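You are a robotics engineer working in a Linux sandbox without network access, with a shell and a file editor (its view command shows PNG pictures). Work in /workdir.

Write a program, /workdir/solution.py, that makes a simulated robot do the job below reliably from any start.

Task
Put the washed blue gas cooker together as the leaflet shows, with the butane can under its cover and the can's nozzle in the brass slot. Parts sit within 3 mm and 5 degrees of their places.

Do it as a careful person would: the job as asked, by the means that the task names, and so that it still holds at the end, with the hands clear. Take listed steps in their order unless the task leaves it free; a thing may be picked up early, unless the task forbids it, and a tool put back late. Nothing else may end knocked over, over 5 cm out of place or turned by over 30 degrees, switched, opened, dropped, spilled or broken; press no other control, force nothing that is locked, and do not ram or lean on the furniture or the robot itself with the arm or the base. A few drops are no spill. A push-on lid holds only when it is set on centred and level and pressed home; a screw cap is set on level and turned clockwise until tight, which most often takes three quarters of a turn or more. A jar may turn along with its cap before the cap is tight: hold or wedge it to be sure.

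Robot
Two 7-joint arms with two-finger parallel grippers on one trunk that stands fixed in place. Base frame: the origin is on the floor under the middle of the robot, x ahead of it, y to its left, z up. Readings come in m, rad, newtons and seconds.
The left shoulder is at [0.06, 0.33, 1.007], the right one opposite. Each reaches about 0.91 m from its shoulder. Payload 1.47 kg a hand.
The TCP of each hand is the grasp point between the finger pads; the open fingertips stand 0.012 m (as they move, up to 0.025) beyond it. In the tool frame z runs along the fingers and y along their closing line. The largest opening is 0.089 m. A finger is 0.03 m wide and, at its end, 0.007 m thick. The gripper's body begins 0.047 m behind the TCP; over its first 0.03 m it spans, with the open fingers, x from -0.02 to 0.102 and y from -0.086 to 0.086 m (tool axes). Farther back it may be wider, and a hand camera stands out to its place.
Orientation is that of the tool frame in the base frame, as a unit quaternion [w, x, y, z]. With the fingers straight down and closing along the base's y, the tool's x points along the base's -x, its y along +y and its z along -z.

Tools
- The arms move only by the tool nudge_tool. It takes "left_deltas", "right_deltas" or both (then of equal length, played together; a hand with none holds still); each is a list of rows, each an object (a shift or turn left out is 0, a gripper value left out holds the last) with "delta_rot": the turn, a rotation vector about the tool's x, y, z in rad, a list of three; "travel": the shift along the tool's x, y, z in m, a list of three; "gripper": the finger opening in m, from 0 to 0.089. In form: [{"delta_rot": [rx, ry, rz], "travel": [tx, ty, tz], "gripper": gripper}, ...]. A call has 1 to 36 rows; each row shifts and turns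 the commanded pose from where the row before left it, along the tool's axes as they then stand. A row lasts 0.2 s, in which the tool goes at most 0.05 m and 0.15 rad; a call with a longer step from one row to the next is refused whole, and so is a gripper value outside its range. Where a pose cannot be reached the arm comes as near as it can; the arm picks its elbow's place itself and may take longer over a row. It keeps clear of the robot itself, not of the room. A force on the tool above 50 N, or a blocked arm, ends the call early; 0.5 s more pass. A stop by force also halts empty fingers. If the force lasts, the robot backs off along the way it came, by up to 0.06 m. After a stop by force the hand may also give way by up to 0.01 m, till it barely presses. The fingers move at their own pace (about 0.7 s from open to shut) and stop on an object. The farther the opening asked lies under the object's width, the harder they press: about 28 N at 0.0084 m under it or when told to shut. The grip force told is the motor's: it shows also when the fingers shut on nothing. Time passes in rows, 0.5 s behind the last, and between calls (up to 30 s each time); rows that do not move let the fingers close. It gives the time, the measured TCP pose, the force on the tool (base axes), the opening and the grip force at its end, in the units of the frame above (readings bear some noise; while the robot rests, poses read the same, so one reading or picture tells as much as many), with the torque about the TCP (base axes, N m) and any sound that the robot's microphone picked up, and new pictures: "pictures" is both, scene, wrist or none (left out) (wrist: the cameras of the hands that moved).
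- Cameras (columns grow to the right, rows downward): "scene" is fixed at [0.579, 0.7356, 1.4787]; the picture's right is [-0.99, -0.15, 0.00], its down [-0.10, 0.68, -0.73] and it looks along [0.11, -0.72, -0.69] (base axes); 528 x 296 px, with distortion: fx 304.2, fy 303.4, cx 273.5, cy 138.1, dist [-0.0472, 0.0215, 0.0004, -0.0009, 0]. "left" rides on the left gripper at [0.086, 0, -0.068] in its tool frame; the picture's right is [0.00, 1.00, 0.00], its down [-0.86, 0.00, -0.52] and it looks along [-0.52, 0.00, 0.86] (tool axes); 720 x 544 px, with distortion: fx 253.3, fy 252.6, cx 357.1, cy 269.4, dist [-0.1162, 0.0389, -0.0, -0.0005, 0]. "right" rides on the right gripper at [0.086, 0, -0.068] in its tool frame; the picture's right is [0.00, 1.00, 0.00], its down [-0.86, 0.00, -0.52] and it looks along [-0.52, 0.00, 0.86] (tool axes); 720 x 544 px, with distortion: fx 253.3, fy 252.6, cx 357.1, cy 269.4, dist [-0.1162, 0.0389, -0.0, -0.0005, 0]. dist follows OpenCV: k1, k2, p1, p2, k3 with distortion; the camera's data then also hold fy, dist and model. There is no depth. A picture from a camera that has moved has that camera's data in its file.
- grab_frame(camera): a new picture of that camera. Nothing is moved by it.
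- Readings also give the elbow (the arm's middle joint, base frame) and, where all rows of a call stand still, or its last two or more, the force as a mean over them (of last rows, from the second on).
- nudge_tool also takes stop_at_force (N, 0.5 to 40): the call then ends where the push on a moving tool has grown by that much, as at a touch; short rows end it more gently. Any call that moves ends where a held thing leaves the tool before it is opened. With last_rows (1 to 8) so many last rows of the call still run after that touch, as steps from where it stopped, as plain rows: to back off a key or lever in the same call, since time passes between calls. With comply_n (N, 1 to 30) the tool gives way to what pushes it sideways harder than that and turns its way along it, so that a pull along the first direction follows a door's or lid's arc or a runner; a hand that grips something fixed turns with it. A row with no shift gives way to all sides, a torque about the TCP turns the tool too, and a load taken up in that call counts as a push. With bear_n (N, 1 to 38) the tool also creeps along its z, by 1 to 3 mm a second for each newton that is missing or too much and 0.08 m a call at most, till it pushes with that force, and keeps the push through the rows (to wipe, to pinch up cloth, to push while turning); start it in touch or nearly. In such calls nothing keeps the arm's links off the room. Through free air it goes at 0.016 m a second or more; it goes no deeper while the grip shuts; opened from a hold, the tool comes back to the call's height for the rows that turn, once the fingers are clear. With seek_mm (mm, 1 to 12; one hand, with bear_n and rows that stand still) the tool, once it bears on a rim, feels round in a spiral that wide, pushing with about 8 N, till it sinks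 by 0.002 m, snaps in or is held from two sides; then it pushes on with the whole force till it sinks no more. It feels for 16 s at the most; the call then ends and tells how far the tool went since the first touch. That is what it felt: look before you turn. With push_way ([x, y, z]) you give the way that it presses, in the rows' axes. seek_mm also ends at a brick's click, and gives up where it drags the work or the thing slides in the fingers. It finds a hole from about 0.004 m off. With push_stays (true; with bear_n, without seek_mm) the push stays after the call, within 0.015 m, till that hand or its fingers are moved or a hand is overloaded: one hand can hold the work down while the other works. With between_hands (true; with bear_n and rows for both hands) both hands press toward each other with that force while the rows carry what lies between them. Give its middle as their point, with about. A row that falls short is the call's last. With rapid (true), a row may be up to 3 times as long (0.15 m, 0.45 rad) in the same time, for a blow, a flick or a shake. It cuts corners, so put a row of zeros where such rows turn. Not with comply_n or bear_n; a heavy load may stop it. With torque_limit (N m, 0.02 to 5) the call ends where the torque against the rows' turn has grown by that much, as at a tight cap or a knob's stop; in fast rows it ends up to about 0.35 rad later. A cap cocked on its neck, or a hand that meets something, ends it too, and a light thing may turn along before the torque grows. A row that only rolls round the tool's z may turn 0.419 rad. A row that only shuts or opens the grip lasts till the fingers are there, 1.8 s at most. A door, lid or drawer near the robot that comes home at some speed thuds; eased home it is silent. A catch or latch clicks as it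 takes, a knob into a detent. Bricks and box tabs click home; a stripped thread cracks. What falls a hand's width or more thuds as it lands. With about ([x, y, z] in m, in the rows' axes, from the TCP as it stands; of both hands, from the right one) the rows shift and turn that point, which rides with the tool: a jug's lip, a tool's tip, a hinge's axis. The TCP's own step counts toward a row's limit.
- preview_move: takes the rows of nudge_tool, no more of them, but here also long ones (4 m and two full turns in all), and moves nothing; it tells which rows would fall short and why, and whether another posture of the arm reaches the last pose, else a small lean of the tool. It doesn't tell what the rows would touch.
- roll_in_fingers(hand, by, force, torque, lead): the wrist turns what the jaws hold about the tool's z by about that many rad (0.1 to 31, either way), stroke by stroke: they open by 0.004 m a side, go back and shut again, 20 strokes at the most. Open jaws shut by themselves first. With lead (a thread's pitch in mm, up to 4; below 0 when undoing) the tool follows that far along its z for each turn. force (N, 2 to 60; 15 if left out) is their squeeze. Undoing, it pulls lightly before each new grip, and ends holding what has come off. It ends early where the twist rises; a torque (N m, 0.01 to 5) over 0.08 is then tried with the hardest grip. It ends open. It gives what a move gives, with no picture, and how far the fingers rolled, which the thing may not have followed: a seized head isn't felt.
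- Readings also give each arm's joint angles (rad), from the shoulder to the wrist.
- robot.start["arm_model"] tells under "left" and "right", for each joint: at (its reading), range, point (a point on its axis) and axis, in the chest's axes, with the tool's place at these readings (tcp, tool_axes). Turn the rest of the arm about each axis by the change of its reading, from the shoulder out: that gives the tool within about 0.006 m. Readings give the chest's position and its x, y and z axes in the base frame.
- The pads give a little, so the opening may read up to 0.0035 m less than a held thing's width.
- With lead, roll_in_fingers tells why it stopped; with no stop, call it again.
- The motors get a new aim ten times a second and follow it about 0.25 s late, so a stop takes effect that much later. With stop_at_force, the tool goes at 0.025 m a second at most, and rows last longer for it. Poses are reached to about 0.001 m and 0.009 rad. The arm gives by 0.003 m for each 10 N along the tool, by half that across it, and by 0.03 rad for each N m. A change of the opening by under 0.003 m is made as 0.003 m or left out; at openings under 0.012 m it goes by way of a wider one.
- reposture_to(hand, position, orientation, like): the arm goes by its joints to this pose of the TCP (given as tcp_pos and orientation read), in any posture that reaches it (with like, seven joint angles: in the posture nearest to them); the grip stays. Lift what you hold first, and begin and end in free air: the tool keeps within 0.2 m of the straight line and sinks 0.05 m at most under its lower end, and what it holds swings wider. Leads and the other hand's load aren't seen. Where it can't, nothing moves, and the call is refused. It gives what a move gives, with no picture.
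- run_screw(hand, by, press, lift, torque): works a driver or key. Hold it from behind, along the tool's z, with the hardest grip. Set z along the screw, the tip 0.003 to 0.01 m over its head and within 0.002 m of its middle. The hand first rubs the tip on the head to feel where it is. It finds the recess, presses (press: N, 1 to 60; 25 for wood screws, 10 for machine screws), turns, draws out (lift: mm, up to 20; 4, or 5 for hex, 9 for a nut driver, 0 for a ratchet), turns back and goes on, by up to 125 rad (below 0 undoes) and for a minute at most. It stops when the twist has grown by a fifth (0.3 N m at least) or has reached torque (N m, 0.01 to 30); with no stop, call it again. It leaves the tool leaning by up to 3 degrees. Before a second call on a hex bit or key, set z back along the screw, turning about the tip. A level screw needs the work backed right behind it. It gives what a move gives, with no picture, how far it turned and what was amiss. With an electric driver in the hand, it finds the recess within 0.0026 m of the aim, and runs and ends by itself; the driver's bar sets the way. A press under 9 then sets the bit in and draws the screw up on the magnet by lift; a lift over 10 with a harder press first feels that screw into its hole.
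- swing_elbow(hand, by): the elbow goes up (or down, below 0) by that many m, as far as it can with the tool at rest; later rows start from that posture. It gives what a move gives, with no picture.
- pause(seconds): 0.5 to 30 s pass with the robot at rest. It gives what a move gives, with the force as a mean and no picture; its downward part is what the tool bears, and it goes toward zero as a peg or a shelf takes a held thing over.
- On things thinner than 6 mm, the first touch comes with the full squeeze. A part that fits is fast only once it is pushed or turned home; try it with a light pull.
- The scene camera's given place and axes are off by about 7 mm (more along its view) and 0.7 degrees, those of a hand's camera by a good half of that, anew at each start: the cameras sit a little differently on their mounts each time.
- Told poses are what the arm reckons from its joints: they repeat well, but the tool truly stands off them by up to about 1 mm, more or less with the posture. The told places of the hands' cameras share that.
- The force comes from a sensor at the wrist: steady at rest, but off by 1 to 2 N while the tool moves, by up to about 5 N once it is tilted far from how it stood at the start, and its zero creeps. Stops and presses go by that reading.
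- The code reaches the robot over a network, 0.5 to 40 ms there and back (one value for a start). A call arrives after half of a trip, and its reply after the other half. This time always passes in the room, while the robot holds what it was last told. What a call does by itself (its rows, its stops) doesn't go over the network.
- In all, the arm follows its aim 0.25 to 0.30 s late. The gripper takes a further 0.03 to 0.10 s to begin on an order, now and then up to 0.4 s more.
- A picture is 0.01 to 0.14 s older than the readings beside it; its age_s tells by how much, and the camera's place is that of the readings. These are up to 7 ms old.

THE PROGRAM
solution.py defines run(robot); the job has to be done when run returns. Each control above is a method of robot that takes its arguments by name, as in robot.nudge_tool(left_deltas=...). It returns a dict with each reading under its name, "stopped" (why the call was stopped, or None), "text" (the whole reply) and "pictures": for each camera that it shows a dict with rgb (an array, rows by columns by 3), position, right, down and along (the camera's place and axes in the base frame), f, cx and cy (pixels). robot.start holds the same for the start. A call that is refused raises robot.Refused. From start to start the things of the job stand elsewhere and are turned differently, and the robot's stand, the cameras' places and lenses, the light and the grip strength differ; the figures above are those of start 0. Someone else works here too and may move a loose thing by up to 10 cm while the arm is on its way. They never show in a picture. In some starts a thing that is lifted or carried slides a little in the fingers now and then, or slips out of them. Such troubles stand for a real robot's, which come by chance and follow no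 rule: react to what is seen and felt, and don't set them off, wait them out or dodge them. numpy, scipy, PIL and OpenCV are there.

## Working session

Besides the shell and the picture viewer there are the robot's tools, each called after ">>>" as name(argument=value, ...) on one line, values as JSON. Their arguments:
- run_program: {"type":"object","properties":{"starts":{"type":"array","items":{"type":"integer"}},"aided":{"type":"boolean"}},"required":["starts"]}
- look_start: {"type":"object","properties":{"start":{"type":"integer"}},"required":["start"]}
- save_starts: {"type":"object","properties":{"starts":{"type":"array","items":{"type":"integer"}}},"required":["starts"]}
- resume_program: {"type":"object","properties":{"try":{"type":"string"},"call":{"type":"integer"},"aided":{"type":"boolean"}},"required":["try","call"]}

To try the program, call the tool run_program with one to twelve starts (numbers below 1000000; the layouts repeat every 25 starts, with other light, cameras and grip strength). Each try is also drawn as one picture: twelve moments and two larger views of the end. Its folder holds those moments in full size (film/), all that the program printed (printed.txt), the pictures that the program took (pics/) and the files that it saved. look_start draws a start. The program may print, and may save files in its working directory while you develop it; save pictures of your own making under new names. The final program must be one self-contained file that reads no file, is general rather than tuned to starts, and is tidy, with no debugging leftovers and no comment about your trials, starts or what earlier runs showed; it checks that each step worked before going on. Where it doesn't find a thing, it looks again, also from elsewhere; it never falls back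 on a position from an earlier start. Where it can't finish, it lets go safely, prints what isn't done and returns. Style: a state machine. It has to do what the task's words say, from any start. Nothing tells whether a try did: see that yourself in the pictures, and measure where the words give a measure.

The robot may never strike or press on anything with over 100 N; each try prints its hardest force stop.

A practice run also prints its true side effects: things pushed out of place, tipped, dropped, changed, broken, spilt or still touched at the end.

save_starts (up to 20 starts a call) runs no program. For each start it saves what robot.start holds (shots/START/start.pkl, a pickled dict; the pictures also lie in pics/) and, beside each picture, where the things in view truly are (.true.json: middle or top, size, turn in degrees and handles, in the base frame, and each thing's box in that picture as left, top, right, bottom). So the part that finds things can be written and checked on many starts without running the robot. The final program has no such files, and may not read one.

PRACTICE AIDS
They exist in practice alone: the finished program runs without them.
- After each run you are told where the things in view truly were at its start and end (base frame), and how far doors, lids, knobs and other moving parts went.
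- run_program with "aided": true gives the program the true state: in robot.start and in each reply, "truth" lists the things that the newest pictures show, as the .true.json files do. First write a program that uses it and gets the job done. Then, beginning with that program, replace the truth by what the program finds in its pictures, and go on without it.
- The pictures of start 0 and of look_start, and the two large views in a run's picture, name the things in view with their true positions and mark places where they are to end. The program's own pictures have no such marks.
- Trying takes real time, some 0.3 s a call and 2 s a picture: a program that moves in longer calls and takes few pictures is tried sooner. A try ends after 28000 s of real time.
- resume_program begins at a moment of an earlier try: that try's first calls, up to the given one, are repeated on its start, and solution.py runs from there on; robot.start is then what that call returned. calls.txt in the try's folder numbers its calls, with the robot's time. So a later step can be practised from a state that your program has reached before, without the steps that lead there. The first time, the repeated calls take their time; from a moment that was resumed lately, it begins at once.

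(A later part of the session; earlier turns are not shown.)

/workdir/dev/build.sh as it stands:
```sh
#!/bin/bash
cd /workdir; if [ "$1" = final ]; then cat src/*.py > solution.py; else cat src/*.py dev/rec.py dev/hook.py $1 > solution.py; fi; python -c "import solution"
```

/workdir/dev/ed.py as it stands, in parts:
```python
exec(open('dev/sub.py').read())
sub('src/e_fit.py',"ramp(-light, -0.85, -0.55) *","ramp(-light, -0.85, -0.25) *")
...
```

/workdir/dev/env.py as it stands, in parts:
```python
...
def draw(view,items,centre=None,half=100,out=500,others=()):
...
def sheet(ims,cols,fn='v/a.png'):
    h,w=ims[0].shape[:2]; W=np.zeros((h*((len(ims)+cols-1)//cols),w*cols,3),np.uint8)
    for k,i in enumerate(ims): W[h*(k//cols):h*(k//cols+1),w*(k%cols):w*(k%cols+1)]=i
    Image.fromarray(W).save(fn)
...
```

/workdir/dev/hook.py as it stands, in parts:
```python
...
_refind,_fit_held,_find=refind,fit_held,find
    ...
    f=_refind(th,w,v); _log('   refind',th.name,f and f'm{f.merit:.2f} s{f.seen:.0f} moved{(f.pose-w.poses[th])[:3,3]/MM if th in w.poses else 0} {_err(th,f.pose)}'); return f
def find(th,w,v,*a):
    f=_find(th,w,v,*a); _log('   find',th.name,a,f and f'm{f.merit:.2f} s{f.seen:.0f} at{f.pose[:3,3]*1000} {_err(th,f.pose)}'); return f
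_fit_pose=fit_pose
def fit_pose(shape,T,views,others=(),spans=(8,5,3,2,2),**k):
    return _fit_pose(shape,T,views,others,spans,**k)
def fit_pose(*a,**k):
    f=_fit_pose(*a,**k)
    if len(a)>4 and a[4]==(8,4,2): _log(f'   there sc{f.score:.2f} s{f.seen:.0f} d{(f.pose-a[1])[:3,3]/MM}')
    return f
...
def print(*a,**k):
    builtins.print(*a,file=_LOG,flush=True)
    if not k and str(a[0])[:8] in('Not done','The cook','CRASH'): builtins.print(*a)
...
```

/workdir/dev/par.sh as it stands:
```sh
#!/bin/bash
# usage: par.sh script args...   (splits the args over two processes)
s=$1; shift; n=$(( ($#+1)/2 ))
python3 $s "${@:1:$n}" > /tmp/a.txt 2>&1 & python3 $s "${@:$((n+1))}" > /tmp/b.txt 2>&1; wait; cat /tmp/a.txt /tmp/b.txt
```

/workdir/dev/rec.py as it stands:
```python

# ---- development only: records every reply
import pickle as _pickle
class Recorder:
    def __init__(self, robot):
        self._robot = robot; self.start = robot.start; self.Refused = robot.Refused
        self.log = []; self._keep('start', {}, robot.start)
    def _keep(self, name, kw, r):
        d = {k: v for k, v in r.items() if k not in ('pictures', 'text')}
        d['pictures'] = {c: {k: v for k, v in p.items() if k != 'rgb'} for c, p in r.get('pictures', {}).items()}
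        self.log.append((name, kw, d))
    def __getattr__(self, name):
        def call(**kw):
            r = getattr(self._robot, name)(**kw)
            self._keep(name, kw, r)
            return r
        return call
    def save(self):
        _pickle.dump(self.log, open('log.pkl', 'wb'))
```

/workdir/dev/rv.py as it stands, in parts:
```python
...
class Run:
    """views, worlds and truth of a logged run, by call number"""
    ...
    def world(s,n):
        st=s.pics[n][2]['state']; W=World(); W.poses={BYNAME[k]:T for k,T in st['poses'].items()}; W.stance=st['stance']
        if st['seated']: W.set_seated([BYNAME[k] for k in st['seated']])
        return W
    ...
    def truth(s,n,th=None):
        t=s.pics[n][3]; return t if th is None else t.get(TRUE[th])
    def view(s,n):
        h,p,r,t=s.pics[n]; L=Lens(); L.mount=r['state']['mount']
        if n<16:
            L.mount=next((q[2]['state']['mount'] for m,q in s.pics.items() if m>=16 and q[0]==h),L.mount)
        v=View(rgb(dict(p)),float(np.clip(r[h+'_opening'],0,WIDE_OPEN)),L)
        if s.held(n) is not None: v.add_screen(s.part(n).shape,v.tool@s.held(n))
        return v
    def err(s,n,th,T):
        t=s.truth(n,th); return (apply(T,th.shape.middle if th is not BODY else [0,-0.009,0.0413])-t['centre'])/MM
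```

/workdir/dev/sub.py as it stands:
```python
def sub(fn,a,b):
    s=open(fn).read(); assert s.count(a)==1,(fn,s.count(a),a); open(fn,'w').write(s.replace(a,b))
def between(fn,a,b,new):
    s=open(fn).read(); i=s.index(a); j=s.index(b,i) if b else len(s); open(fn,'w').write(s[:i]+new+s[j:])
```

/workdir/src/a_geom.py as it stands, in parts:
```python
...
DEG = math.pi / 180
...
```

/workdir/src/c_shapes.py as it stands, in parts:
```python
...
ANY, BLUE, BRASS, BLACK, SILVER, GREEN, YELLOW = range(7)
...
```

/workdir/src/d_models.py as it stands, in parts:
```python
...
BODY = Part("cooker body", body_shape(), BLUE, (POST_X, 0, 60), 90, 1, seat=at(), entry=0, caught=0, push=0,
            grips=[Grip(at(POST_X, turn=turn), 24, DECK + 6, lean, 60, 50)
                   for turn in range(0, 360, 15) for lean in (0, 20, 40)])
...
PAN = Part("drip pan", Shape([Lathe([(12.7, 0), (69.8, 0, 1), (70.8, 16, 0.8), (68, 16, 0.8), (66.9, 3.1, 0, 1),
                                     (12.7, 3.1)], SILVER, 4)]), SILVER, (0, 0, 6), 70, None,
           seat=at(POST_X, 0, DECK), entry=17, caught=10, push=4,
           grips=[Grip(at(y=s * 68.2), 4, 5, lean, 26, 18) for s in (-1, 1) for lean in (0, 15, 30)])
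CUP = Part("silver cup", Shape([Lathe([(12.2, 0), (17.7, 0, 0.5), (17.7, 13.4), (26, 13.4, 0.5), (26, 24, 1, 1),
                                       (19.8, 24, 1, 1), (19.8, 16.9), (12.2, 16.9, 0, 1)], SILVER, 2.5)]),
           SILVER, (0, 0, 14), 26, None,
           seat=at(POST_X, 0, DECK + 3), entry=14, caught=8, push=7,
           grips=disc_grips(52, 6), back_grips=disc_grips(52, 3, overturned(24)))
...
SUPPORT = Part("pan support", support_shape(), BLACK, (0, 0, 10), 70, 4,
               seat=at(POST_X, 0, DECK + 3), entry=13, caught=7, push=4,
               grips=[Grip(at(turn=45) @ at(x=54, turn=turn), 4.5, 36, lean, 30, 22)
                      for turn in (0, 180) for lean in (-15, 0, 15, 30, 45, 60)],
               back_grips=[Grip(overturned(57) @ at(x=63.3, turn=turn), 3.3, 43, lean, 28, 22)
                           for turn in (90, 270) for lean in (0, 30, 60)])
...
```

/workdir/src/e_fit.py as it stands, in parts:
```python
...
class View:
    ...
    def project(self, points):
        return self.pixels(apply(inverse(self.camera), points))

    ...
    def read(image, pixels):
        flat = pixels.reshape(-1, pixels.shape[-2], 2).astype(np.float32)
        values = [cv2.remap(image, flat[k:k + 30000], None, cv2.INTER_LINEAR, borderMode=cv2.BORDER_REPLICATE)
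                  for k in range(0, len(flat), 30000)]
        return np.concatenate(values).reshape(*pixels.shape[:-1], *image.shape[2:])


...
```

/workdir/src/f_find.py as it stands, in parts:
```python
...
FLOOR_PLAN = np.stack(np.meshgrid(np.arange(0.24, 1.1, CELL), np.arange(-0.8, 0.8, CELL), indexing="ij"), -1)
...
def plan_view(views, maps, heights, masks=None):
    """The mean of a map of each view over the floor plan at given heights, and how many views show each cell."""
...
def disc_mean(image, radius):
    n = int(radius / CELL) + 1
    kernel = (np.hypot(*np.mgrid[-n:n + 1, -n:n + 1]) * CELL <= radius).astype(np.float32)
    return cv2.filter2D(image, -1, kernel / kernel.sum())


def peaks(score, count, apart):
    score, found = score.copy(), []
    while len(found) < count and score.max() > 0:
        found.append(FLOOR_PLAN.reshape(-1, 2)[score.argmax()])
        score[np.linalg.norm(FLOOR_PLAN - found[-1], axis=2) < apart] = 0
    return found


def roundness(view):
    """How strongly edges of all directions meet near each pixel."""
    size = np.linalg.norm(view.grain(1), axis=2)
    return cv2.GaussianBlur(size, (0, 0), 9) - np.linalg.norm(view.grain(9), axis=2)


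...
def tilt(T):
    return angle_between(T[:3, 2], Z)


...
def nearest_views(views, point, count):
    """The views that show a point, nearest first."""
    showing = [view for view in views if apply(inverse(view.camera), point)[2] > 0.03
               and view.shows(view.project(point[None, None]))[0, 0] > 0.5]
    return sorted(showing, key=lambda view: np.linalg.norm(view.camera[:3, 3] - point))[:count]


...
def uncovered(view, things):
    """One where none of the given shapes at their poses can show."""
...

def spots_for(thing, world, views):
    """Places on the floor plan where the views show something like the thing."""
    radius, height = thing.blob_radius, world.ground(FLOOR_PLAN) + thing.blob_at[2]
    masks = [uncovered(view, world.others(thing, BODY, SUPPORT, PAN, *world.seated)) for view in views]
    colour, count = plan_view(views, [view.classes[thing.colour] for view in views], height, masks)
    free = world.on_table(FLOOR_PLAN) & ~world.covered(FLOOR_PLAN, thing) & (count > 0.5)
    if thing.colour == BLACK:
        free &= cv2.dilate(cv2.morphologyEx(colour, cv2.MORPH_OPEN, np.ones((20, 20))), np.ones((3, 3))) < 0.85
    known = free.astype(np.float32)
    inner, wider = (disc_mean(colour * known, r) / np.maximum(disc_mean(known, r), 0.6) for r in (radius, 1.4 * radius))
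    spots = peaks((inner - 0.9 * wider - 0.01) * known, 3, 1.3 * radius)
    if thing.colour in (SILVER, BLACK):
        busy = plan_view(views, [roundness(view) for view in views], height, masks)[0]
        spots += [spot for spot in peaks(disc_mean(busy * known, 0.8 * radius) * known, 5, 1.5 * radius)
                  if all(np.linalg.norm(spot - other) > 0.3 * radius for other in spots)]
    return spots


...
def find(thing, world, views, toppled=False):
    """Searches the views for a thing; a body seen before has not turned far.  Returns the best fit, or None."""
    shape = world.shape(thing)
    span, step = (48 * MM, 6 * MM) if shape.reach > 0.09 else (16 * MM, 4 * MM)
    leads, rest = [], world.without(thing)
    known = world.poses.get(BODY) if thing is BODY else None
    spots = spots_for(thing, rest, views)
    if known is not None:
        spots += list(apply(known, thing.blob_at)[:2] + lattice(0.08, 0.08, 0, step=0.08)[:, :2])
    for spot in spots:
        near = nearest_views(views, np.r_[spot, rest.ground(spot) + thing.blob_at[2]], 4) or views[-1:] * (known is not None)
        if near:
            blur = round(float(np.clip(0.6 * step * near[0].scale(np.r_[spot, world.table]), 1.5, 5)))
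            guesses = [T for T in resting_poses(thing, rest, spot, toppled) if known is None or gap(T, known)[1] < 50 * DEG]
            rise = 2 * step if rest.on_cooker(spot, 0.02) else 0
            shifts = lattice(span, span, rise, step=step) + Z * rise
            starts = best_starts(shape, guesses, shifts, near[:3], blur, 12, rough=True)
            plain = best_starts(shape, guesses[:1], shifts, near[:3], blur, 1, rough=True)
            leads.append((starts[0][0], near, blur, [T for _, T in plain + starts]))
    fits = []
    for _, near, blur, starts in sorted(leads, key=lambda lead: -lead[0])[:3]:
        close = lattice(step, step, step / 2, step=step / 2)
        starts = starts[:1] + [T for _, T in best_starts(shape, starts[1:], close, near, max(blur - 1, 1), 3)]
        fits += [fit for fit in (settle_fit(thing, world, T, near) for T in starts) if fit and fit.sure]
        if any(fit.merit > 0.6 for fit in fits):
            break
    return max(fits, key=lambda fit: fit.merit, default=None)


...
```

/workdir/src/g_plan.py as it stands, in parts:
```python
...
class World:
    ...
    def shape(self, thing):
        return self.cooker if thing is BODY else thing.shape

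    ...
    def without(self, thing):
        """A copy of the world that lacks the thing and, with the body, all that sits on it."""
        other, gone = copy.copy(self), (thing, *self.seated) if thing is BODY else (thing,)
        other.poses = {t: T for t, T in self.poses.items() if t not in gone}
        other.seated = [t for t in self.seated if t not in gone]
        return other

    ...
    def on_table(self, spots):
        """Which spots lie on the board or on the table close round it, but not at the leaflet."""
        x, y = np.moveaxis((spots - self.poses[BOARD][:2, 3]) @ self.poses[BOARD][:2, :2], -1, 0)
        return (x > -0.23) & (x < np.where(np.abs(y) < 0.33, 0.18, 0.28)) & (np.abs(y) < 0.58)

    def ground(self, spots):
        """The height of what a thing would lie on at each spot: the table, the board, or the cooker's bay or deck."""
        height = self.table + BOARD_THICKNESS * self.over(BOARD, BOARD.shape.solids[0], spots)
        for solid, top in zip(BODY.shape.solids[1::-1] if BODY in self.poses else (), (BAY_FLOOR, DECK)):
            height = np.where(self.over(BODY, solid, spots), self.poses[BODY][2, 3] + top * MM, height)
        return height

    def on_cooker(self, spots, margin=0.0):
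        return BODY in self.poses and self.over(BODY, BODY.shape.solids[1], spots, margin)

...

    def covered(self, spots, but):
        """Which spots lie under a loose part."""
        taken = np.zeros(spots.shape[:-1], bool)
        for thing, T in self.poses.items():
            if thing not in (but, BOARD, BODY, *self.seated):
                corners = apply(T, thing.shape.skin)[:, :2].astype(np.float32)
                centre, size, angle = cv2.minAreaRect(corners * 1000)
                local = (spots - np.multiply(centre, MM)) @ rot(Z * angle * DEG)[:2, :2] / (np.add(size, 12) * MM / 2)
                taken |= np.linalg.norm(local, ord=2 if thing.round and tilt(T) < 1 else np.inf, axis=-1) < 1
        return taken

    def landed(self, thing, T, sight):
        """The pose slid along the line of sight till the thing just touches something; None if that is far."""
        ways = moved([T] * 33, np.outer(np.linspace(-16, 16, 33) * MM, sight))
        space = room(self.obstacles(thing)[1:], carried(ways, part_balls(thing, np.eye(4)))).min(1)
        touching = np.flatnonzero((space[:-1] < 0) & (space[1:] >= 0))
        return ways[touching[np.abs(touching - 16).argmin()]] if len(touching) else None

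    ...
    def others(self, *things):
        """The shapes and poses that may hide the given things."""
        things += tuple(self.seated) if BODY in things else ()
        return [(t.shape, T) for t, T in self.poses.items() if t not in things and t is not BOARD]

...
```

>>> run_program(starts=[35,36,37,38,39,40,41,42], aided=true)

```text
start 35: the program ran to its end; ended at 440 s after 246 calls; force stops 0; side effects: none; picture: runs/014_start35/film.png
truly, at the start (base frame, m): blue cooker body middle [0.647, 0.004, 0.793], turned -91.0 degrees; round drip pan middle [0.734, 0.238, 0.76], turned -91.0 degrees; black pan support middle [0.722, -0.232, 0.78], turned -91.0 degrees; silver burner cup middle [0.491, 0.378, 0.76], turned 169.0 degrees; brass flame ring middle [0.541, 0.286, 0.76], turned 37.0 degrees; black burner cap middle [0.607, 0.431, 0.759], turned 34.0 degrees; green butane can middle [0.527, -0.201, 0.82], turned -55.0 degrees; blue can cover middle [0.673, -0.404, 0.794], turned 147.0 degrees
truly, at the end (base frame, m): blue cooker body middle [0.647, 0.004, 0.793], turned -91.0 degrees; round drip pan middle [0.657, 0.045, 0.826], turned -97.0 degrees; black pan support middle [0.657, 0.047, 0.849], turned -1.0 degrees; silver burner cup middle [0.657, 0.046, 0.833], turned -160.0 degrees; brass flame ring middle [0.657, 0.046, 0.847], turned 29.0 degrees; black burner cap middle [0.657, 0.046, 0.857], turned 41.0 degrees; blue can cover middle [0.654, -0.084, 0.82], turned 90.0 degrees
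The cooker is put together.

start 36: the program ran to its end; ended at 71 s after 18 calls; force stops 0; side effects: none; picture: runs/014_start36/film.png
truly, at the start (base frame, m): blue cooker body middle [0.645, -0.056, 0.793], turned -91.0 degrees; round drip pan middle [0.733, 0.178, 0.76], turned -91.0 degrees; black pan support middle [0.721, -0.292, 0.78], turned -91.0 degrees; silver burner cup middle [0.506, 0.207, 0.764], turned 138.0 degrees; brass flame ring middle [0.566, 0.362, 0.76], turned -14.0 degrees; black burner cap middle [0.672, 0.312, 0.759], turned -7.0 degrees; green butane can middle [0.496, -0.268, 0.82], turned 92.0 degrees; blue can cover middle [0.535, -0.403, 0.794], turned 128.0 degrees
truly, at the end (base frame, m): blue cooker body middle [0.645, -0.056, 0.793], turned -91.0 degrees; round drip pan middle [0.733, 0.178, 0.76], turned -91.0 degrees; black pan support middle [0.721, -0.292, 0.78], turned -91.0 degrees; silver burner cup middle [0.506, 0.207, 0.764], turned 138.0 degrees; brass flame ring middle [0.566, 0.362, 0.76], turned -14.0 degrees; black burner cap middle [0.672, 0.312, 0.759], turned -7.0 degrees; green butane can middle [0.496, -0.268, 0.82], turned 92.0 degrees; blue can cover middle [0.535, -0.403, 0.794], turned 128.0 degrees; yellow prep board middle [0.654, -0.056, 0.746], turned -91.0 degrees; gas cooker leaflet middle [0.969, -0.053, 0.873], turned -93.0 degrees
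CRASH

start 37: the program ran to its end; ended at 86 s after 27 calls; force stops 0; side effects: none; picture: runs/014_start37/film.png
truly, at the start (base frame, m): blue cooker body middle [0.614, -0.092, 0.793], turned 176.0 degrees; round drip pan middle [0.715, 0.191, 0.76], turned -3.0 degrees; black pan support middle [0.73, -0.295, 0.78], turned -90.0 degrees; silver burner cup middle [0.487, 0.105, 0.759], turned -63.0 degrees; brass flame ring middle [0.539, 0.227, 0.76], turned 87.0 degrees; black burner cap middle [0.562, 0.33, 0.759], turned -145.0 degrees; green butane can middle [0.507, -0.309, 0.82], turned 85.0 degrees; blue can cover middle [0.573, -0.417, 0.794], turned 86.0 degrees
truly, at the end (base frame, m): blue cooker body middle [0.614, -0.092, 0.793], turned 176.0 degrees; round drip pan middle [0.728, 0.246, 0.76], turned -3.0 degrees; black pan support middle [0.73, -0.295, 0.78], turned -90.0 degrees; silver burner cup middle [0.487, 0.105, 0.759], turned -63.0 degrees; brass flame ring middle [0.539, 0.227, 0.76], turned 87.0 degrees; black burner cap middle [0.562, 0.33, 0.759], turned -145.0 degrees; green butane can middle [0.507, -0.309, 0.82], turned 85.0 degrees; blue can cover middle [0.573, -0.417, 0.794], turned 86.0 degrees; yellow prep board middle [0.66, -0.06, 0.746], turned -90.0 degrees; gas cooker leaflet middle [0.961, -0.095, 0.873], turned -94.0 degrees
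CRASH

start 38: the program ran to its end; ended at 425 s after 234 calls; force stops 0; side effects: none; picture: runs/014_start38/film.png
truly, at the start (base frame, m): blue cooker body middle [0.552, 0.092, 0.793], turned -90.0 degrees; round drip pan middle [0.636, 0.327, 0.76], turned -90.0 degrees; black pan support middle [0.631, -0.143, 0.78], turned -90.0 degrees; silver burner cup middle [0.407, 0.321, 0.764], turned -100.0 degrees; brass flame ring middle [0.462, 0.447, 0.76], turned 19.0 degrees; black burner cap middle [0.564, 0.461, 0.759], turned 91.0 degrees; green butane can middle [0.438, -0.147, 0.82], turned 166.0 degrees; blue can cover middle [0.459, -0.286, 0.794], turned 3.0 degrees; yellow prep board middle [0.561, 0.092, 0.746], turned -90.0 degrees
truly, at the end (base frame, m): blue cooker body middle [0.552, 0.092, 0.793], turned -90.0 degrees; round drip pan middle [0.561, 0.135, 0.826], turned -88.0 degrees; black pan support middle [0.56, 0.134, 0.849], turned -180.0 degrees; silver burner cup middle [0.561, 0.134, 0.833], turned -107.0 degrees; brass flame ring middle [0.562, 0.135, 0.847], turned 26.0 degrees; black burner cap middle [0.562, 0.135, 0.857], turned 85.0 degrees; blue can cover middle [0.561, 0.005, 0.82], turned 90.0 degrees
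The cooker is put together.

start 39: the program ran to its end; ended at 182 s after 81 calls; force stops 0; side effects: none; picture: runs/014_start39/film.png
truly, at the start (base frame, m): blue cooker body middle [0.651, -0.01, 0.793], turned -90.0 degrees; round drip pan middle [0.735, 0.225, 0.76], turned -90.0 degrees; black pan support middle [0.705, -0.228, 0.78], turned 0.0 degrees; silver burner cup middle [0.479, 0.25, 0.761], turned 158.0 degrees; brass flame ring middle [0.576, 0.321, 0.76], turned -165.0 degrees; black burner cap middle [0.612, 0.439, 0.755], turned -122.0 degrees; green butane can middle [0.539, -0.243, 0.82], turned -140.0 degrees; blue can cover middle [0.569, -0.418, 0.794], turned 157.0 degrees; yellow prep board middle [0.66, -0.01, 0.746], turned -90.0 degrees
truly, at the end (base frame, m): blue cooker body middle [0.651, -0.01, 0.793], turned -90.0 degrees; round drip pan middle [0.66, 0.033, 0.826], turned -93.0 degrees; black pan support middle [0.705, -0.228, 0.78], turned 0.0 degrees; brass flame ring middle [0.638, 0.385, 0.76], turned -173.0 degrees; black burner cap middle [0.612, 0.439, 0.755], turned -122.0 degrees; green butane can middle [0.539, -0.243, 0.82], turned -140.0 degrees; blue can cover middle [0.569, -0.418, 0.794], turned 157.0 degrees; yellow prep board middle [0.66, -0.01, 0.746], turned -90.0 degrees
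CRASH

start 40: the program ran to its end; ended at 88 s after 33 calls; force stops 0; side effects: stove2 pan is still touched; picture: runs/014_start40/film.png
truly, at the start (base frame, m): blue cooker body middle [0.554, 0.043, 0.794], turned -14.0 degrees; round drip pan middle [0.675, 0.282, 0.76], turned -89.0 degrees; black pan support middle [0.679, -0.188, 0.78], turned -89.0 degrees; silver burner cup middle [0.452, 0.291, 0.764], turned 159.0 degrees; brass flame ring middle [0.49, 0.467, 0.76], turned -30.0 degrees; black burner cap middle [0.617, 0.408, 0.759], turned 65.0 degrees; green butane can middle [0.462, -0.163, 0.82], turned -105.0 degrees; blue can cover middle [0.619, -0.345, 0.794], turned -67.0 degrees; yellow prep board middle [0.605, 0.045, 0.746], turned -89.0 degrees
truly, at the end (base frame, m): blue cooker body middle [0.554, 0.043, 0.794], turned -14.0 degrees; round drip pan middle [0.513, 0.062, 0.852], turned -86.0 degrees; black pan support middle [0.679, -0.188, 0.78], turned -89.0 degrees; silver burner cup middle [0.452, 0.291, 0.764], turned 159.0 degrees; green butane can middle [0.462, -0.163, 0.82], turned -105.0 degrees; blue can cover middle [0.619, -0.345, 0.794], turned -67.0 degrees; yellow prep board middle [0.605, 0.045, 0.746], turned -89.0 degrees; gas cooker leaflet middle [0.907, 0.099, 0.873], turned -85.0 degrees
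CRASH

start 41: the program ran to its end; ended at 93 s after 34 calls; force stops 0; side effects: stove2 pan is still touched; picture: runs/014_start41/film.png
truly, at the start (base frame, m): blue cooker body middle [0.642, -0.026, 0.793], turned 87.0 degrees; round drip pan middle [0.785, 0.225, 0.76], turned -90.0 degrees; black pan support middle [0.78, -0.245, 0.78], turned -90.0 degrees; silver burner cup middle [0.578, 0.427, 0.764], turned -174.0 degrees; brass flame ring middle [0.597, 0.26, 0.76], turned -21.0 degrees; black burner cap middle [0.705, 0.392, 0.759], turned 102.0 degrees; green butane can middle [0.584, -0.219, 0.82], turned -176.0 degrees; blue can cover middle [0.683, -0.404, 0.794], turned -92.0 degrees
truly, at the end (base frame, m): blue cooker body middle [0.642, -0.026, 0.793], turned 87.0 degrees; round drip pan middle [0.63, -0.067, 0.852], turned -88.0 degrees; black pan support middle [0.78, -0.245, 0.78], turned -90.0 degrees; silver burner cup middle [0.578, 0.427, 0.764], turned -174.0 degrees; brass flame ring middle [0.597, 0.26, 0.76], turned -21.0 degrees; black burner cap middle [0.705, 0.392, 0.759], turned 102.0 degrees; blue can cover middle [0.683, -0.404, 0.794], turned -92.0 degrees; yellow prep board middle [0.71, -0.01, 0.746], turned -90.0 degrees; gas cooker leaflet middle [1.006, -0.015, 0.873], turned -91.0 degrees
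CRASH

start 42: the program ran to its end; ended at 529 s after 282 calls; force stops 0; side effects: none; picture: runs/014_start42/film.png
truly, at the start (base frame, m): blue cooker body middle [0.686, -0.038, 0.793], turned -180.0 degrees; round drip pan middle [0.793, 0.189, 0.76], turned -93.0 degrees; black pan support middle [0.776, -0.251, 0.78], turned -91.0 degrees; silver burner cup middle [0.552, 0.178, 0.764], turned 80.0 degrees; brass flame ring middle [0.626, 0.256, 0.76], turned -91.0 degrees; black burner cap middle [0.676, 0.382, 0.759], turned 69.0 degrees; green butane can middle [0.656, -0.257, 0.82], turned -67.0 degrees; blue can cover middle [0.731, -0.416, 0.794], turned -66.0 degrees
truly, at the end (base frame, m): blue cooker body middle [0.686, -0.038, 0.793], turned -180.0 degrees; round drip pan middle [0.728, -0.047, 0.826], turned -86.0 degrees; black pan support middle [0.729, -0.046, 0.849], turned 1.0 degrees; black burner cap middle [0.728, -0.046, 0.857], turned -45.0 degrees; green butane can middle [0.597, -0.042, 0.81], turned 0.0 degrees; blue can cover middle [0.597, -0.048, 0.82], turned 0.0 degrees
The cooker is put together.
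```

```bash
cd /workdir; python dev/brief.py runs/014_*
```

```text
== runs/014_start35
  #34 insert drip pan left ['860.4', '859.4', '846.3']    at[-1.2  0.8  1.2] F[0.  0.  0.4]
  #66 insert silver cup left ['861.2', '860.1', '850.0']    at[-1.1  0.   1. ] F[-0.5  0.1  0.3]
  #99 insert brass ring left ['867.4', '867.1', '863.3']    at[-2.  -0.3 -0.1] F[ 0.1  0.1 -0.6]
  #131 insert black cap left ['878.2', '874.1']    at[-0.8 -0.6  2.2] F[-0.2  0.3  0.2]
  #233 REVIE can cove: seating black cap e1.02 m0.71 s140 off[-0.3  0.7  2.5] err[1.4 0.3 0.5] yaw0.0 tilt4.0/0
== runs/014_start36
  #15 APPRO drip pan: File "solution.py", line 2119, in run
  #15 APPRO drip pan: File "solution.py", line 1581, in run
  #15 APPRO drip pan: File "solution.py", line 2099, in carry_out
  #15 APPRO drip pan: File "solution.py", line 1589, in carry_out
  #15 APPRO drip pan: File "solution.py", line 1819, in approach
  #15 APPRO drip pan: File "solution.py", line 1696, in track
  #15 APPRO drip pan: File "solution.py", line 2082, in refind
  #15 APPRO drip pan: File "solution.py", line 1055, in refind
  #15 APPRO drip pan: TypeError: find() got an unexpected keyword argument 'toppled'
== runs/014_start37
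  #0 SURVE: find silver cup () m0.39 s400 at[ 817.8 -234.6  754.6] err[ 341.  -339.8    2. ] yaw0.0 tilt57.7/28
  #18 GRASP drip pan: File "solution.py", line 2119, in run
  #18 GRASP drip pan: File "solution.py", line 1581, in run
  #18 GRASP drip pan: File "solution.py", line 2099, in carry_out
  #18 GRASP drip pan: File "solution.py", line 1589, in carry_out
  #18 GRASP drip pan: File "solution.py", line 1846, in grasp
  #18 GRASP drip pan: File "solution.py", line 1696, in track
  #18 GRASP drip pan: File "solution.py", line 2082, in refind
  #18 GRASP drip pan: File "solution.py", line 1055, in refind
  #18 GRASP drip pan: TypeError: find() got an unexpected keyword argument 'toppled'
== runs/014_start38
  #33 insert drip pan left ['859.6', '858.1', '846.1']    at[-0.7  0.4  0.6] F[-1.  -0.8 -0.1]
  #92 insert brass ring left ['867.0', '867.8', '866.8']    at[ 0.  -1.1  2.8] F[-0.9 -1.5 -1.7]
  #211 insert can cover right ['883.6', '871.8']    at[ 0.1 -0.4 -0.9] F[-0.7 -0.6  0. ]
== runs/014_start39
  #0 SURVE: find silver cup () m0.58 s436 at[482.6 259.4 757.3] err[-7.2  9.4  1.4] yaw0.0 tilt64.5/59
  #15 APPRO drip pan: refind silver cup m0.63 s101 moved[ 8.5 -9.7 -2.6] err[ 1.5  0.9 -0.1] yaw0.0 tilt59.6/59
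#18 APPROACH drip pan left cost0.2 lean0 spot=False
  #76 APPRO brass ri: File "solution.py", line 2119, in run
  #76 APPRO brass ri: File "solution.py", line 1581, in run
  #76 APPRO brass ri: File "solution.py", line 2099, in carry_out
  #76 APPRO brass ri: File "solution.py", line 1589, in carry_out
  #76 APPRO brass ri: File "solution.py", line 1819, in approach
  #76 APPRO brass ri: File "solution.py", line 1696, in track
  #76 APPRO brass ri: File "solution.py", line 2082, in refind
  #76 APPRO brass ri: File "solution.py", line 1055, in refind
  #76 APPRO brass ri: TypeError: find() got an unexpected keyword argument 'toppled'
== runs/014_start40
  #31 ALIGN drip pan: File "solution.py", line 2119, in run
  #31 ALIGN drip pan: File "solution.py", line 1581, in run
  #31 ALIGN drip pan: File "solution.py", line 2099, in carry_out
  #31 ALIGN drip pan: File "solution.py", line 1589, in carry_out
  #31 ALIGN drip pan: File "solution.py", line 1924, in align
  #31 ALIGN drip pan: File "solution.py", line 1696, in track
  #31 ALIGN drip pan: File "solution.py", line 2082, in refind
  #31 ALIGN drip pan: File "solution.py", line 1055, in refind
  #31 ALIGN drip pan: TypeError: find() got an unexpected keyword argument 'toppled'
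== runs/014_start41
  #32 ALIGN drip pan: File "solution.py", line 2119, in run
  #32 ALIGN drip pan: File "solution.py", line 1581, in run
  #32 ALIGN drip pan: File "solution.py", line 2099, in carry_out
  #32 ALIGN drip pan: File "solution.py", line 1589, in carry_out
  #32 ALIGN drip pan: File "solution.py", line 1924, in align
  #32 ALIGN drip pan: File "solution.py", line 1696, in track
  #32 ALIGN drip pan: File "solution.py", line 2082, in refind
  #32 ALIGN drip pan: File "solution.py", line 1055, in refind
  #32 ALIGN drip pan: TypeError: find() got an unexpected keyword argument 'toppled'
== runs/014_start42
  #33 insert drip pan left ['861.6', '850.4']    at[0.  0.4 1.1] F[1.6 0.8 1.3]
  #119 insert black cap left ['882.4', '882.9', '882.3']    at[-0.5  0.2  3.5] F[0.6 1.  1.4]
  #149 CARRY pan supp: #151 SLIP z947.2 F[ 0.2  0.3 -0.2] open0.0
  #149 CARRY pan supp: Setback in CARRY: the part has left the hand.
#157 SEARCH
  #157 SEARC pan supp: seating pan support einf m0.13 s268 off[ 1.5  1.5 -0. ] err[-47.1 203.6  70.1] yaw5.1 tilt0.0/0
  #157 SEARC pan supp: find pan support (True,) m0.85 s990 at[ 772.2 -253.3  752.4] err[ 0.2 -0.3  0.9] yaw-0.3 tilt0.0/0
#168 APPROACH pan support right cost0.4 lean30 spot=False
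  #243 insert can cover right ['918.0', '917.8', '919.0', '917.5', '918.0', '917.9', '918.2', '873.4']    at[-1.1  0.6  0.7] F[ 1.1  0.4 -1. ]
```

```bash
cd /workdir; python - <<'E'
exec(open('dev/sub.py').read())
sub('dev/hook.py',"def find(th,w,v,*a):\n    f=_find(th,w,v,*a);","def find(th,w,v,*a,**k):\n    f=_find(th,w,v,*a,**k);")
E
cat > dev/t1.py <<'E'
exec(open('dev/rv.py').read())
ims=[]
_sf=settle_fit
for d in ('014_start37','014_start39'):
    R=Run('runs/'+d); ns=[n for n in R.pics if n<16]; V=[R.view(n) for n in ns]; W=R.world(18).without(CUP)
    t=R.truth(ns[-1],CUP); print(t); c=np.array(t['centre'])
    print('spots',np.array(spots_for(CUP,W,V)).round(3).tolist())
    def settle_fit(th,w,T,vs):
        f=_sf(th,w,T,vs); fr=fit_pose(th.shape,T,vs,w.others(th),slack=(0.02, 0.02, 0.004, 0.15, 0.15, 0.3))
        print('  start',T[:3,3],round(tilt(T)/DEG),T[:3,2],'free',round(fr.merit,2),round(tilt(fr.pose)/DEG),R.err(ns[-1],CUP,fr.pose),'->',f and (round(f.merit,2),round(f.score,2),round(tilt(f.pose)/DEG),R.err(ns[-1],CUP,f.pose)))
        return f
    f=find(CUP,W,V)
    for v in nearest_views(V,c,3): ims.append(draw(v,[(CUP.shape,f.pose)],centre=v.project(c),half=50,out=400))
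sheet(ims,3)
E
python dev/t1.py
```

```text
{'name': 'silver burner cup', 'centre': [0.487, 0.105, 0.759], 'size': [0.052, 0.052, 0.024], 'yaw': -63.0, 'tilt': 28, 'foot_top_z': [0.731, 0.786]}
spots [[0.48, -0.356], [0.92, -0.632], [0.924, -0.4], [0.496, -0.036], [0.488, -0.144], [0.656, -0.1], [0.5, 0.004], [0.472, -0.18]]
  start [ 0.496 -0.152  0.764] 0 [0. 0. 1.] free 0.28 10 [   7.176 -257.536   16.382] -> None
  start [ 0.488 -0.142  0.768] 60 [-0.866  0.     0.5  ] free 0.48 65 [  -9.539 -245.875   17.071] -> None
  start [ 0.484 -0.144  0.76 ] 60 [-0.866  0.     0.5  ] free 0.48 66 [ -16.193 -249.173    3.022] -> None
  start [ 0.504 -0.13   0.758] 60 [-0.    -0.866  0.5  ] free 0.57 60 [  19.359 -245.615    7.336] -> None
  start [0.484 0.02  0.752] 0 [0. 0. 1.] free 0.14 14 [ -4.651 -87.808   0.356] -> None
  start [ 0.494 -0.014  0.782] 60 [-0.866  0.     0.5  ] free 0.41 66 [  -6.965 -117.917   24.509] -> None
  start [0.52  0.012 0.754] 60 [-0.    -0.866  0.5  ] free 0.32 64 [  33.732 -101.401   -1.115] -> None
  start [0.52 0.01 0.77] 60 [-0.    -0.866  0.5  ] free 0.21 56 [  32.808 -107.093   16.874] -> None
  start [ 0.488 -0.196  0.76 ] 0 [0. 0. 1.] free 0.15 2 [   2.741 -299.355   12.358] -> None
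  start [ 0.49  -0.16   0.774] 60 [-0.866  0.     0.5  ] free 0.56 66 [  -9.279 -262.277   19.043] -> None
  start [ 0.486 -0.166  0.766] 60 [-0.866  0.     0.5  ] free 0.55 66 [ -12.267 -271.793   12.57 ] -> None
  start [ 0.492 -0.172  0.763] 45 [-0.    -0.707  0.707] free 0.35 44 [   5.91  -283.646   15.883] -> NoneTraceback (most recent call last):
  File "/workdir/dev/t1.py", line 13, in <module>
    for v in nearest_views(V,c,3): ims.append(draw(v,[(CUP.shape,f.pose)],centre=v.project(c),half=50,out=400))
                                                                 ^^^^^^
AttributeError: 'NoneType' object has no attribute 'pose'
```

```bash
cd /workdir; cat > dev/t1.py <<'E'
exec(open('dev/rv.py').read())
ims=[]
for d in ('014_start37','014_start39'):
    R=Run('runs/'+d); ns=[n for n in R.pics if n<16]; V=[R.view(n) for n in ns]; W=R.world(18).without(CUP)
    t=R.truth(ns[-1],CUP); c=np.array(t['centre'])
    for v in nearest_views(V,c,3): ims.append(draw(v,[],centre=v.project(c),half=80,out=400))
    height=W.ground(FLOOR_PLAN)+CUP.blob_at[2]
    masks = [uncovered(view, W.others(CUP, BODY, SUPPORT, PAN)) for view in V]
    colour,count=plan_view(V,[v.classes[SILVER] for v in V],height,masks); busy=plan_view(V,[roundness(v) for v in V],height,masks)[0]
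    im=np.dstack([colour*255,np.clip(busy/busy.max(),0,1)*255,count*0]).astype(np.uint8)
    i,j=np.unravel_index(np.linalg.norm(FLOOR_PLAN-c[:2],axis=2).argmin(),colour.shape); cv2.circle(im,(int(j),int(i)),9,(0,0,255))
    ims.append(cv2.copyMakeBorder(im,0,400-im.shape[0],0,0,0))
sheet(ims,4)
E
python dev/t1.py
```

```text
(no output)
```

View /workdir/v/a.png

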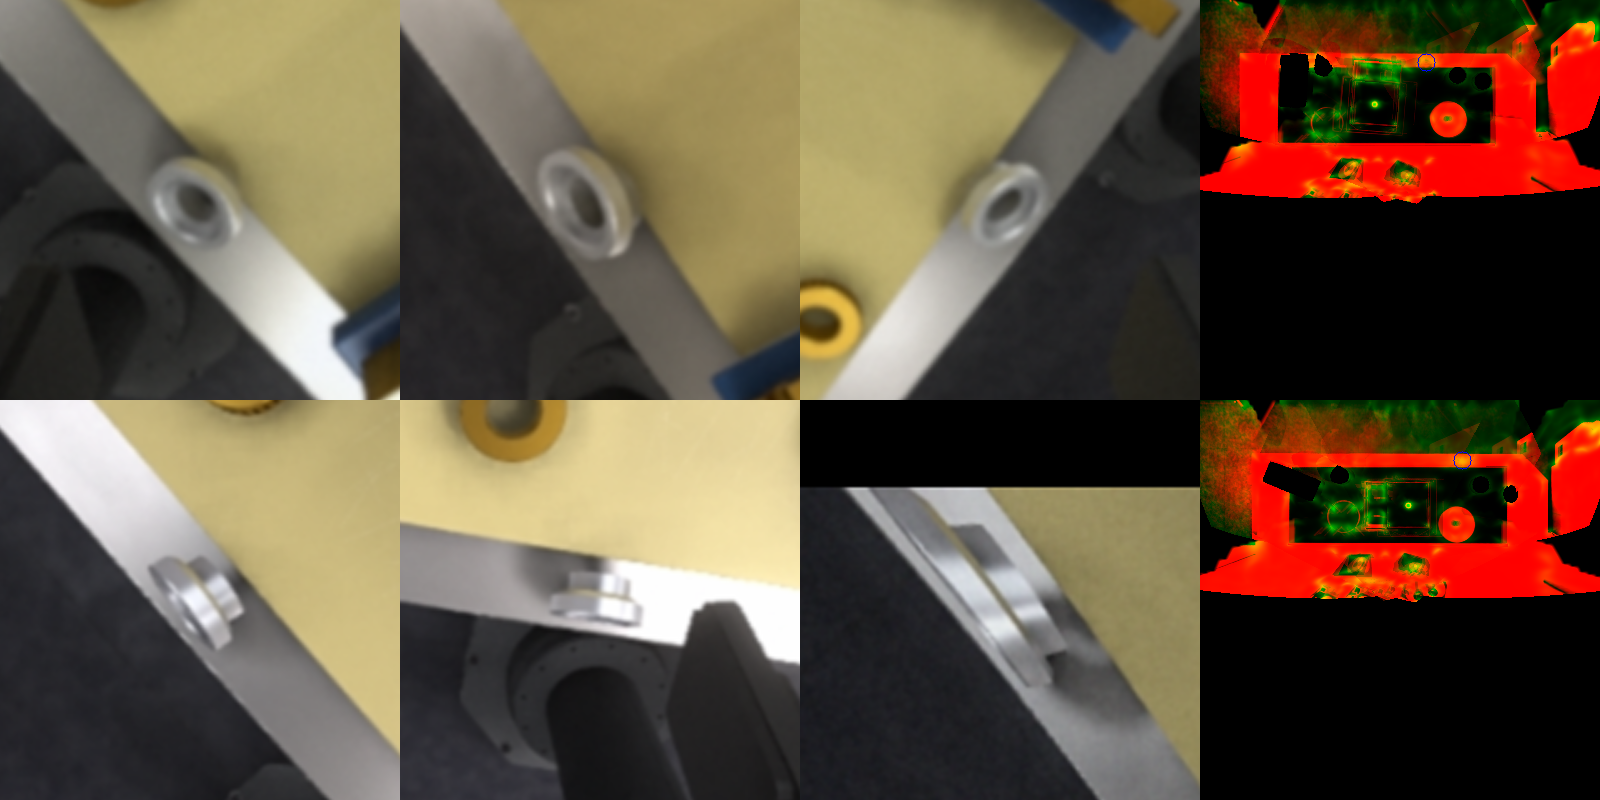

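```bash
cd /workdir; cat > dev/ed.py <<'E'
exec(open('dev/sub.py').read())
between('src/f_find.py','def spots_for(','def settle_fit(','''def spots_for(thing, world, views, on_cooker):
    """Places on the floor plan, on the cooker or off it, where the views show something like the thing."""
    radius, height = thing.blob_radius, world.ground(FLOOR_PLAN) + thing.blob_at[2]
    masks = [uncovered(view, world.others(SUPPORT, *[BODY] * on_cooker)) for view in views]
    colour, count = plan_view(views, [view.classes[thing.colour] for view in views], height, masks)
    free = world.on_table(FLOOR_PLAN) & (world.on_cooker(FLOOR_PLAN) == on_cooker) & (count > 0.5)
    if thing.colour == BLACK:
        free &= cv2.dilate(cv2.morphologyEx(colour, cv2.MORPH_OPEN, np.ones((20, 20))), np.ones((3, 3))) < 0.85
    known = free.astype(np.float32)
    inner, wider = (disc_mean(colour * known, r) / np.maximum(disc_mean(known, r), 0.6) for r in (radius, 1.4 * radius))
    spots = peaks((inner - 0.9 * wider - 0.01) * known, 2 if on_cooker else 3, 1.3 * radius)
    if thing.colour in (SILVER, BLACK):
        busy = plan_view(views, [roundness(view) for view in views], height, masks)[0]
        busy = peaks(disc_mean(busy * known, 0.8 * radius) * known, 2 if on_cooker else 6, 1.5 * radius)
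        spots += [spot for spot in busy if all(np.linalg.norm(spot - other) > 0.3 * radius for other in spots)]
    return spots


''')
sub('src/f_find.py','''    spots = spots_for(thing, rest, views)
''','''    spots = spots_for(thing, rest, views, False) + spots_for(thing, rest, views, True)
''')
sub('src/f_find.py',"key=lambda lead: -lead[0])[:3]:","key=lambda lead: -lead[0])[:4]:")
between('src/g_plan.py','    def covered(','    def landed(','')
E
python dev/ed.py; time dev/par.sh dev/f1.py runs/010_start{25..36} runs/014_start{35..42}
```

```text
start25 29s     body 0.48 0.7mm | pan 0.77 0.9mm | cup 0.69 0.8mm t35/35 | ring 0.78 1.2mm | cap 0.85 0.5mm | support 0.82 0.8mm | can 0.82 0.8mm | cover 0.76 0.9mm | board  2.4mm
start26 31s     body 0.56 1.4mm | pan 0.77 1.6mm | cup 0.72 0.8mm t60/59 | ring 0.75 1.0mm | cap 0.63 1.2mm t13/11 | support 0.83 0.6mm | can 0.62 0.4mm | cover 0.62 0.4mm | board  1.1mm
start27 26s     body 0.56 1.0mm t2/2 | pan 0.72 1.0mm t1/0 | cup 0.81 0.3mm | ring 0.81 0.8mm | cap 0.90 0.3mm | support 0.75 0.8mm | can 0.80 0.5mm | cover 0.71 0.7mm | board  1.4mm
start28 26s     body 0.66 0.8mm | pan 0.67 0.9mm | cup 0.73 0.9mm | ring 0.87 1.3mm | cap 0.74 2.4mm t28/29 | support 0.65 1.3mm | can 0.76 1.2mm | cover 0.63 1.1mm | board  1.5mm
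start29 26s     body 0.65 0.9mm | pan 0.70 1.4mm | cup 0.70 2.0mm | ring 0.70 2.0mm | cap 0.68 1.9mm | support 0.79 0.9mm | can 0.82 0.6mm | cover 0.65 0.4mm | board  0.6mm
start30 28s     body 0.74 0.3mm | pan 0.69 0.6mm | cup 0.75 0.6mm | ring 0.69 0.7mm | cap 0.83 0.9mm | support 0.77 0.2mm | can 0.75 0.7mm | cover 0.63 0.7mm | board  0.9mm
start31 27s     body 0.70 1.8mm | pan 0.75 2.3mm | cup 0.73 1.5mm | ring 0.88 1.7mm | cap 0.86 1.9mm | support 0.81 1.3mm | can 0.76 0.8mm | cover 0.79 2.1mm | board  1.1mm
start32 28s     body 0.69 0.5mm | pan 0.73 0.5mm | cup 0.68 1.0mm t60/59 | ring 0.87 1.2mm | cap 0.87 1.8mm | support 0.72 0.7mm | can 0.80 0.2mm | cover 0.74 0.1mm | board  1.4mm
start33 27s     body 0.53 1.1mm | pan 0.68 1.0mm | cup 0.72 0.8mm | ring 0.75 1.3mm | cap 0.78 1.8mm | support 0.79 1.3mm | can 0.79 0.9mm | cover 0.63 1.0mm | board  0.8mm
start34 29s     body 0.73 1.2mm | pan 0.69 1.7mm | cup 0.72 1.0mm | ring 0.58 1.6mm t26/24 | cap 0.82 1.8mm | support 0.84 1.4mm | can 0.82 1.6mm | cover 0.60 2.0mm | board  0.9mm
start35 29s     body 0.61 0.4mm | pan 0.71 1.7mm | cup 0.69 1.6mm t34/34 | ring 0.85 1.2mm | cap 0.86 1.9mm | support 0.78 0.5mm | can 0.75 0.8mm | cover 0.67 0.8mm | board  0.7mm
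start36 27s     body 0.75 0.6mm | pan 0.64 2.3mm | cup 0.51 1.9mm | ring 0.77 2.8mm t3/0 | cap 0.71 2.4mm t4/0 | support 0.75 0.7mm | can 0.78 1.2mm | cover 0.64 0.7mm | board  2.6mm
start35 25s     body 0.62 0.5mm | pan 0.72 1.5mm | cup 0.70 1.6mm t34/34 | ring 0.85 0.9mm | cap 0.86 1.6mm | support 0.78 0.7mm | can 0.75 0.8mm | cover 0.67 0.8mm | board  0.8mm
start36 28s     body 0.72 0.6mm | pan 0.64 2.4mm | cup 0.47 2.0mm | ring 0.73 !!3.0mm t3/0 | cap 0.70 2.5mm t4/0 | support 0.75 0.7mm | can 0.78 1.2mm | cover 0.63 0.7mm | board  2.6mm
start37 31s     body 0.64 0.5mm | pan 0.70 0.4mm | cup 0.60 1.2mm t32/28 | ring 0.78 1.0mm t2/0 | cap 0.75 0.4mm | support 0.77 0.7mm | can 0.69 1.1mm | cover 0.60 0.8mm | board  1.7mm
start38 27s     body 0.73 0.7mm | pan 0.73 0.9mm | cup 0.79 1.1mm | ring 0.83 1.4mm | cap 0.89 1.6mm | support 0.83 0.9mm | can 0.83 0.7mm | cover 0.74 1.3mm | board  0.7mm
start39 28s     body 0.67 0.1mm | pan 0.79 1.0mm | cup 0.59 !!7.8mm t64/59 | ring 0.88 1.3mm | cap 0.77 1.8mm t31/32 | support 0.90 0.3mm | can 0.81 0.5mm | cover 0.76 0.5mm | board  1.8mm
start40 28s     body 0.76 1.5mm t2/2 | pan 0.69 2.3mm | cup 0.83 2.5mm | ring 0.86 2.4mm | cap 0.85 2.2mm | support 0.83 0.3mm | can 0.74 1.8mm | cover 0.68 0.6mm | board  2.5mm
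start41 30s     body 0.58 1.2mm | pan 0.80 1.5mm | cup 0.78 1.6mm | ring 0.88 1.3mm | cap 0.69 2.1mm t4/0 | support 0.66 1.0mm | can 0.72 1.6mm | cover 0.68 1.6mm | board  !!3.9mm
start42 30s     body 0.65 1.1mm | pan 0.74 1.0mm | cup 0.64 0.8mm | ring 0.83 2.0mm | cap 0.69 1.4mm | support 0.81 1.3mm | can 0.80 0.7mm | cover 0.66 0.9mm | board  2.3mm
real	4m42.603s
user	9m11.387s
sys	0m1.119s
```

```bash
cd /workdir; dev/build.sh; for s in 36 40 41; do sed -n 1,22p runs/014_start$s/dev.log | grep -v "^#\|File\|^    [a-z]\|Trace" | cut -c1-150; done
```

```text
   find cooker body () m0.72 s1107 at[654.6 -56.2 752. ] err[ 0.6 -0.   0.3] yaw0.3 tilt0.0/0
   find can cover () m0.69 s290 at[ 535.1 -404.2  752.1] err[ 0.2 -0.8  0.1] yaw0.5 tilt0.6/0
   find butane can () m0.76 s593 at[ 495.8 -269.3  751. ] err[-0.2 -1.3 -0.5] yaw0.0 tilt0.0/0
   find drip pan () m0.61 s774 at[732.1 176.3 751.6] err[-0.9 -1.7 -0.4] yaw0.0 tilt0.0/0
   find pan support () m0.73 s1016 at[ 721.5 -292.1  751.6] err[ 0.5 -0.1  0.1] yaw0.1 tilt0.0/0
   find brass ring () m0.67 s338 at[566.  360.3 751.5] err[-0.  -1.7  0. ] yaw0.0 tilt0.0/0
   find black cap () m0.58 s185 at[671.7 310.9 765.6] err[-0.3 -1.1 -0.4] yaw0.0 tilt180.0/0
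   find silver cup () m0.46 s642 at[506.2 205.5 751.6] err[ 0.2 -1.5 -0.4] yaw0.0 tilt0.0/0
   board [654.7 -58.6 751.9] [-2.2  0.2  0.9] [-1.8  2.4 -1.2]
         ~~~~~~~~~~~~~~~^^
           ~~~~~~~~~~~~~~~~~^^^^^^^
   find cooker body () m0.77 s1206 at[555.7  52.9 752.8] err[-1.5  0.2 -0.2] yaw-0.2 tilt1.9/2
   find can cover () m0.68 s377 at[ 619.1 -344.8  751.9] err[ 0.1  0.2 -0.1] yaw0.1 tilt0.0/0
   find butane can () m0.76 s694 at[ 459.9 -163.1  751.4] err[-2.1 -0.1 -0.1] yaw0.0 tilt0.0/0
   find drip pan () m0.78 s513 at[673.2 282.2 752. ] err[-1.8  0.2 -0. ] yaw0.0 tilt0.0/0
   find pan support () m0.85 s1209 at[ 678.7 -188.3  752. ] err[-0.3 -0.3  0.5] yaw0.3 tilt0.0/0
   find brass ring () m0.81 s225 at[488.7 467.1 752. ] err[-1.3  0.1  0.5] yaw0.0 tilt0.0/0
   find black cap () m0.84 s144 at[615.5 409.2 752. ] err[-1.5  1.2 -0. ] yaw0.0 tilt0.0/0
   find silver cup () m0.82 s488 at[450.2 291.6 752. ] err[-1.8  0.6 -0. ] yaw0.0 tilt0.0/0
   board [602.5  43.1 752. ] [ 2.6 -0.9 -9.5] [2.9 1.4 5.5]
   refind drip pan m0.61 s188 moved[ 0.3 -0.1  0. ] err[-1.6  0.2 -0. ] yaw0.0 tilt0.0/0
   there sc0.77 s159 d[-0.2  0.4 -0.1]
   opening 3.3 miss[ 0.2 -0.4 -0.5]
   held m0.65 s150 change[ 0.  -0.2 -0.4][ 0.1 -0.2  0. ] err[-1.7  0.8  0.5] yaw0.0 tilt0.4/0
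   held m0.66 s150 change[-0.1 -0.   0.3][ 0.1 -0.1  0. ] err[-1.6  1.1  0.1] yaw0.0 tilt1.9/2
   refind cooker body m0.57 s110 moved[-0.   0.2 -0.1] err[-1.3  0.5 -0.5] yaw-0.1 tilt2.0/2
   find cooker body () m0.59 s1120 at[631.7 -25.9 752. ] err[-1.3 -0.3  0.3] yaw0.7 tilt0.0/0
   find can cover () m0.78 s254 at[ 682.7 -404.1  750.4] err[-0.3 -0.1 -1.6] yaw0.6 tilt0.0/0
   find butane can () m0.76 s583 at[ 583.9 -219.2  749.9] err[-0.1 -0.2 -1.6] yaw0.0 tilt0.0/0
   find drip pan () m0.71 s778 at[784.8 224.6 750.4] err[-0.2 -0.4 -1.6] yaw0.0 tilt0.0/0
   find pan support () m0.78 s1185 at[ 779.7 -244.9  750.4] err[-0.3  0.1 -1.1] yaw-0.1 tilt0.0/0
   find brass ring () m0.87 s346 at[596.8 261.  750.4] err[-0.2  1.  -1.1] yaw0.0 tilt0.0/0
   find black cap () m0.79 s171 at[705.3 392.5 749.2] err[ 0.2  0.5 -2.8] yaw0.0 tilt1.2/0
   find silver cup () m0.71 s432 at[577.7 429.1 751.5] err[-0.3  1.5 -0.5] yaw0.0 tilt2.8/0
   board [707.5 -14.1 750.7] [-1.7 -4.1 -7.3] [ 1.6 -2.5  6.2]
   refind drip pan m0.69 s188 moved[-0.9  0.7  1.6] err[-1.5  1.1  0.3] yaw0.0 tilt0.4/0
   there sc0.87 s159 d[ 0.4 -0.6 -0.8]
   opening 4.8 miss[-0.3  0.2  0.1]
   held m0.71 s150 change[ 0.3 -0.4  1.2][ 0.5 -0.2 -0. ] err[-0.6  0.5 -0.8] yaw0.0 tilt0.3/1
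   held m0.72 s150 change[ 0.  -0.3  0. ][ 0.3  0.  -0. ] err[-0.6  0.1 -0.9] yaw0.0 tilt0.2/1
   refind cooker body m0.64 s145 moved[-0.   0.7  0.3] err[-0.8  0.4 -0.8] yaw0.6 tilt0.0/0
```

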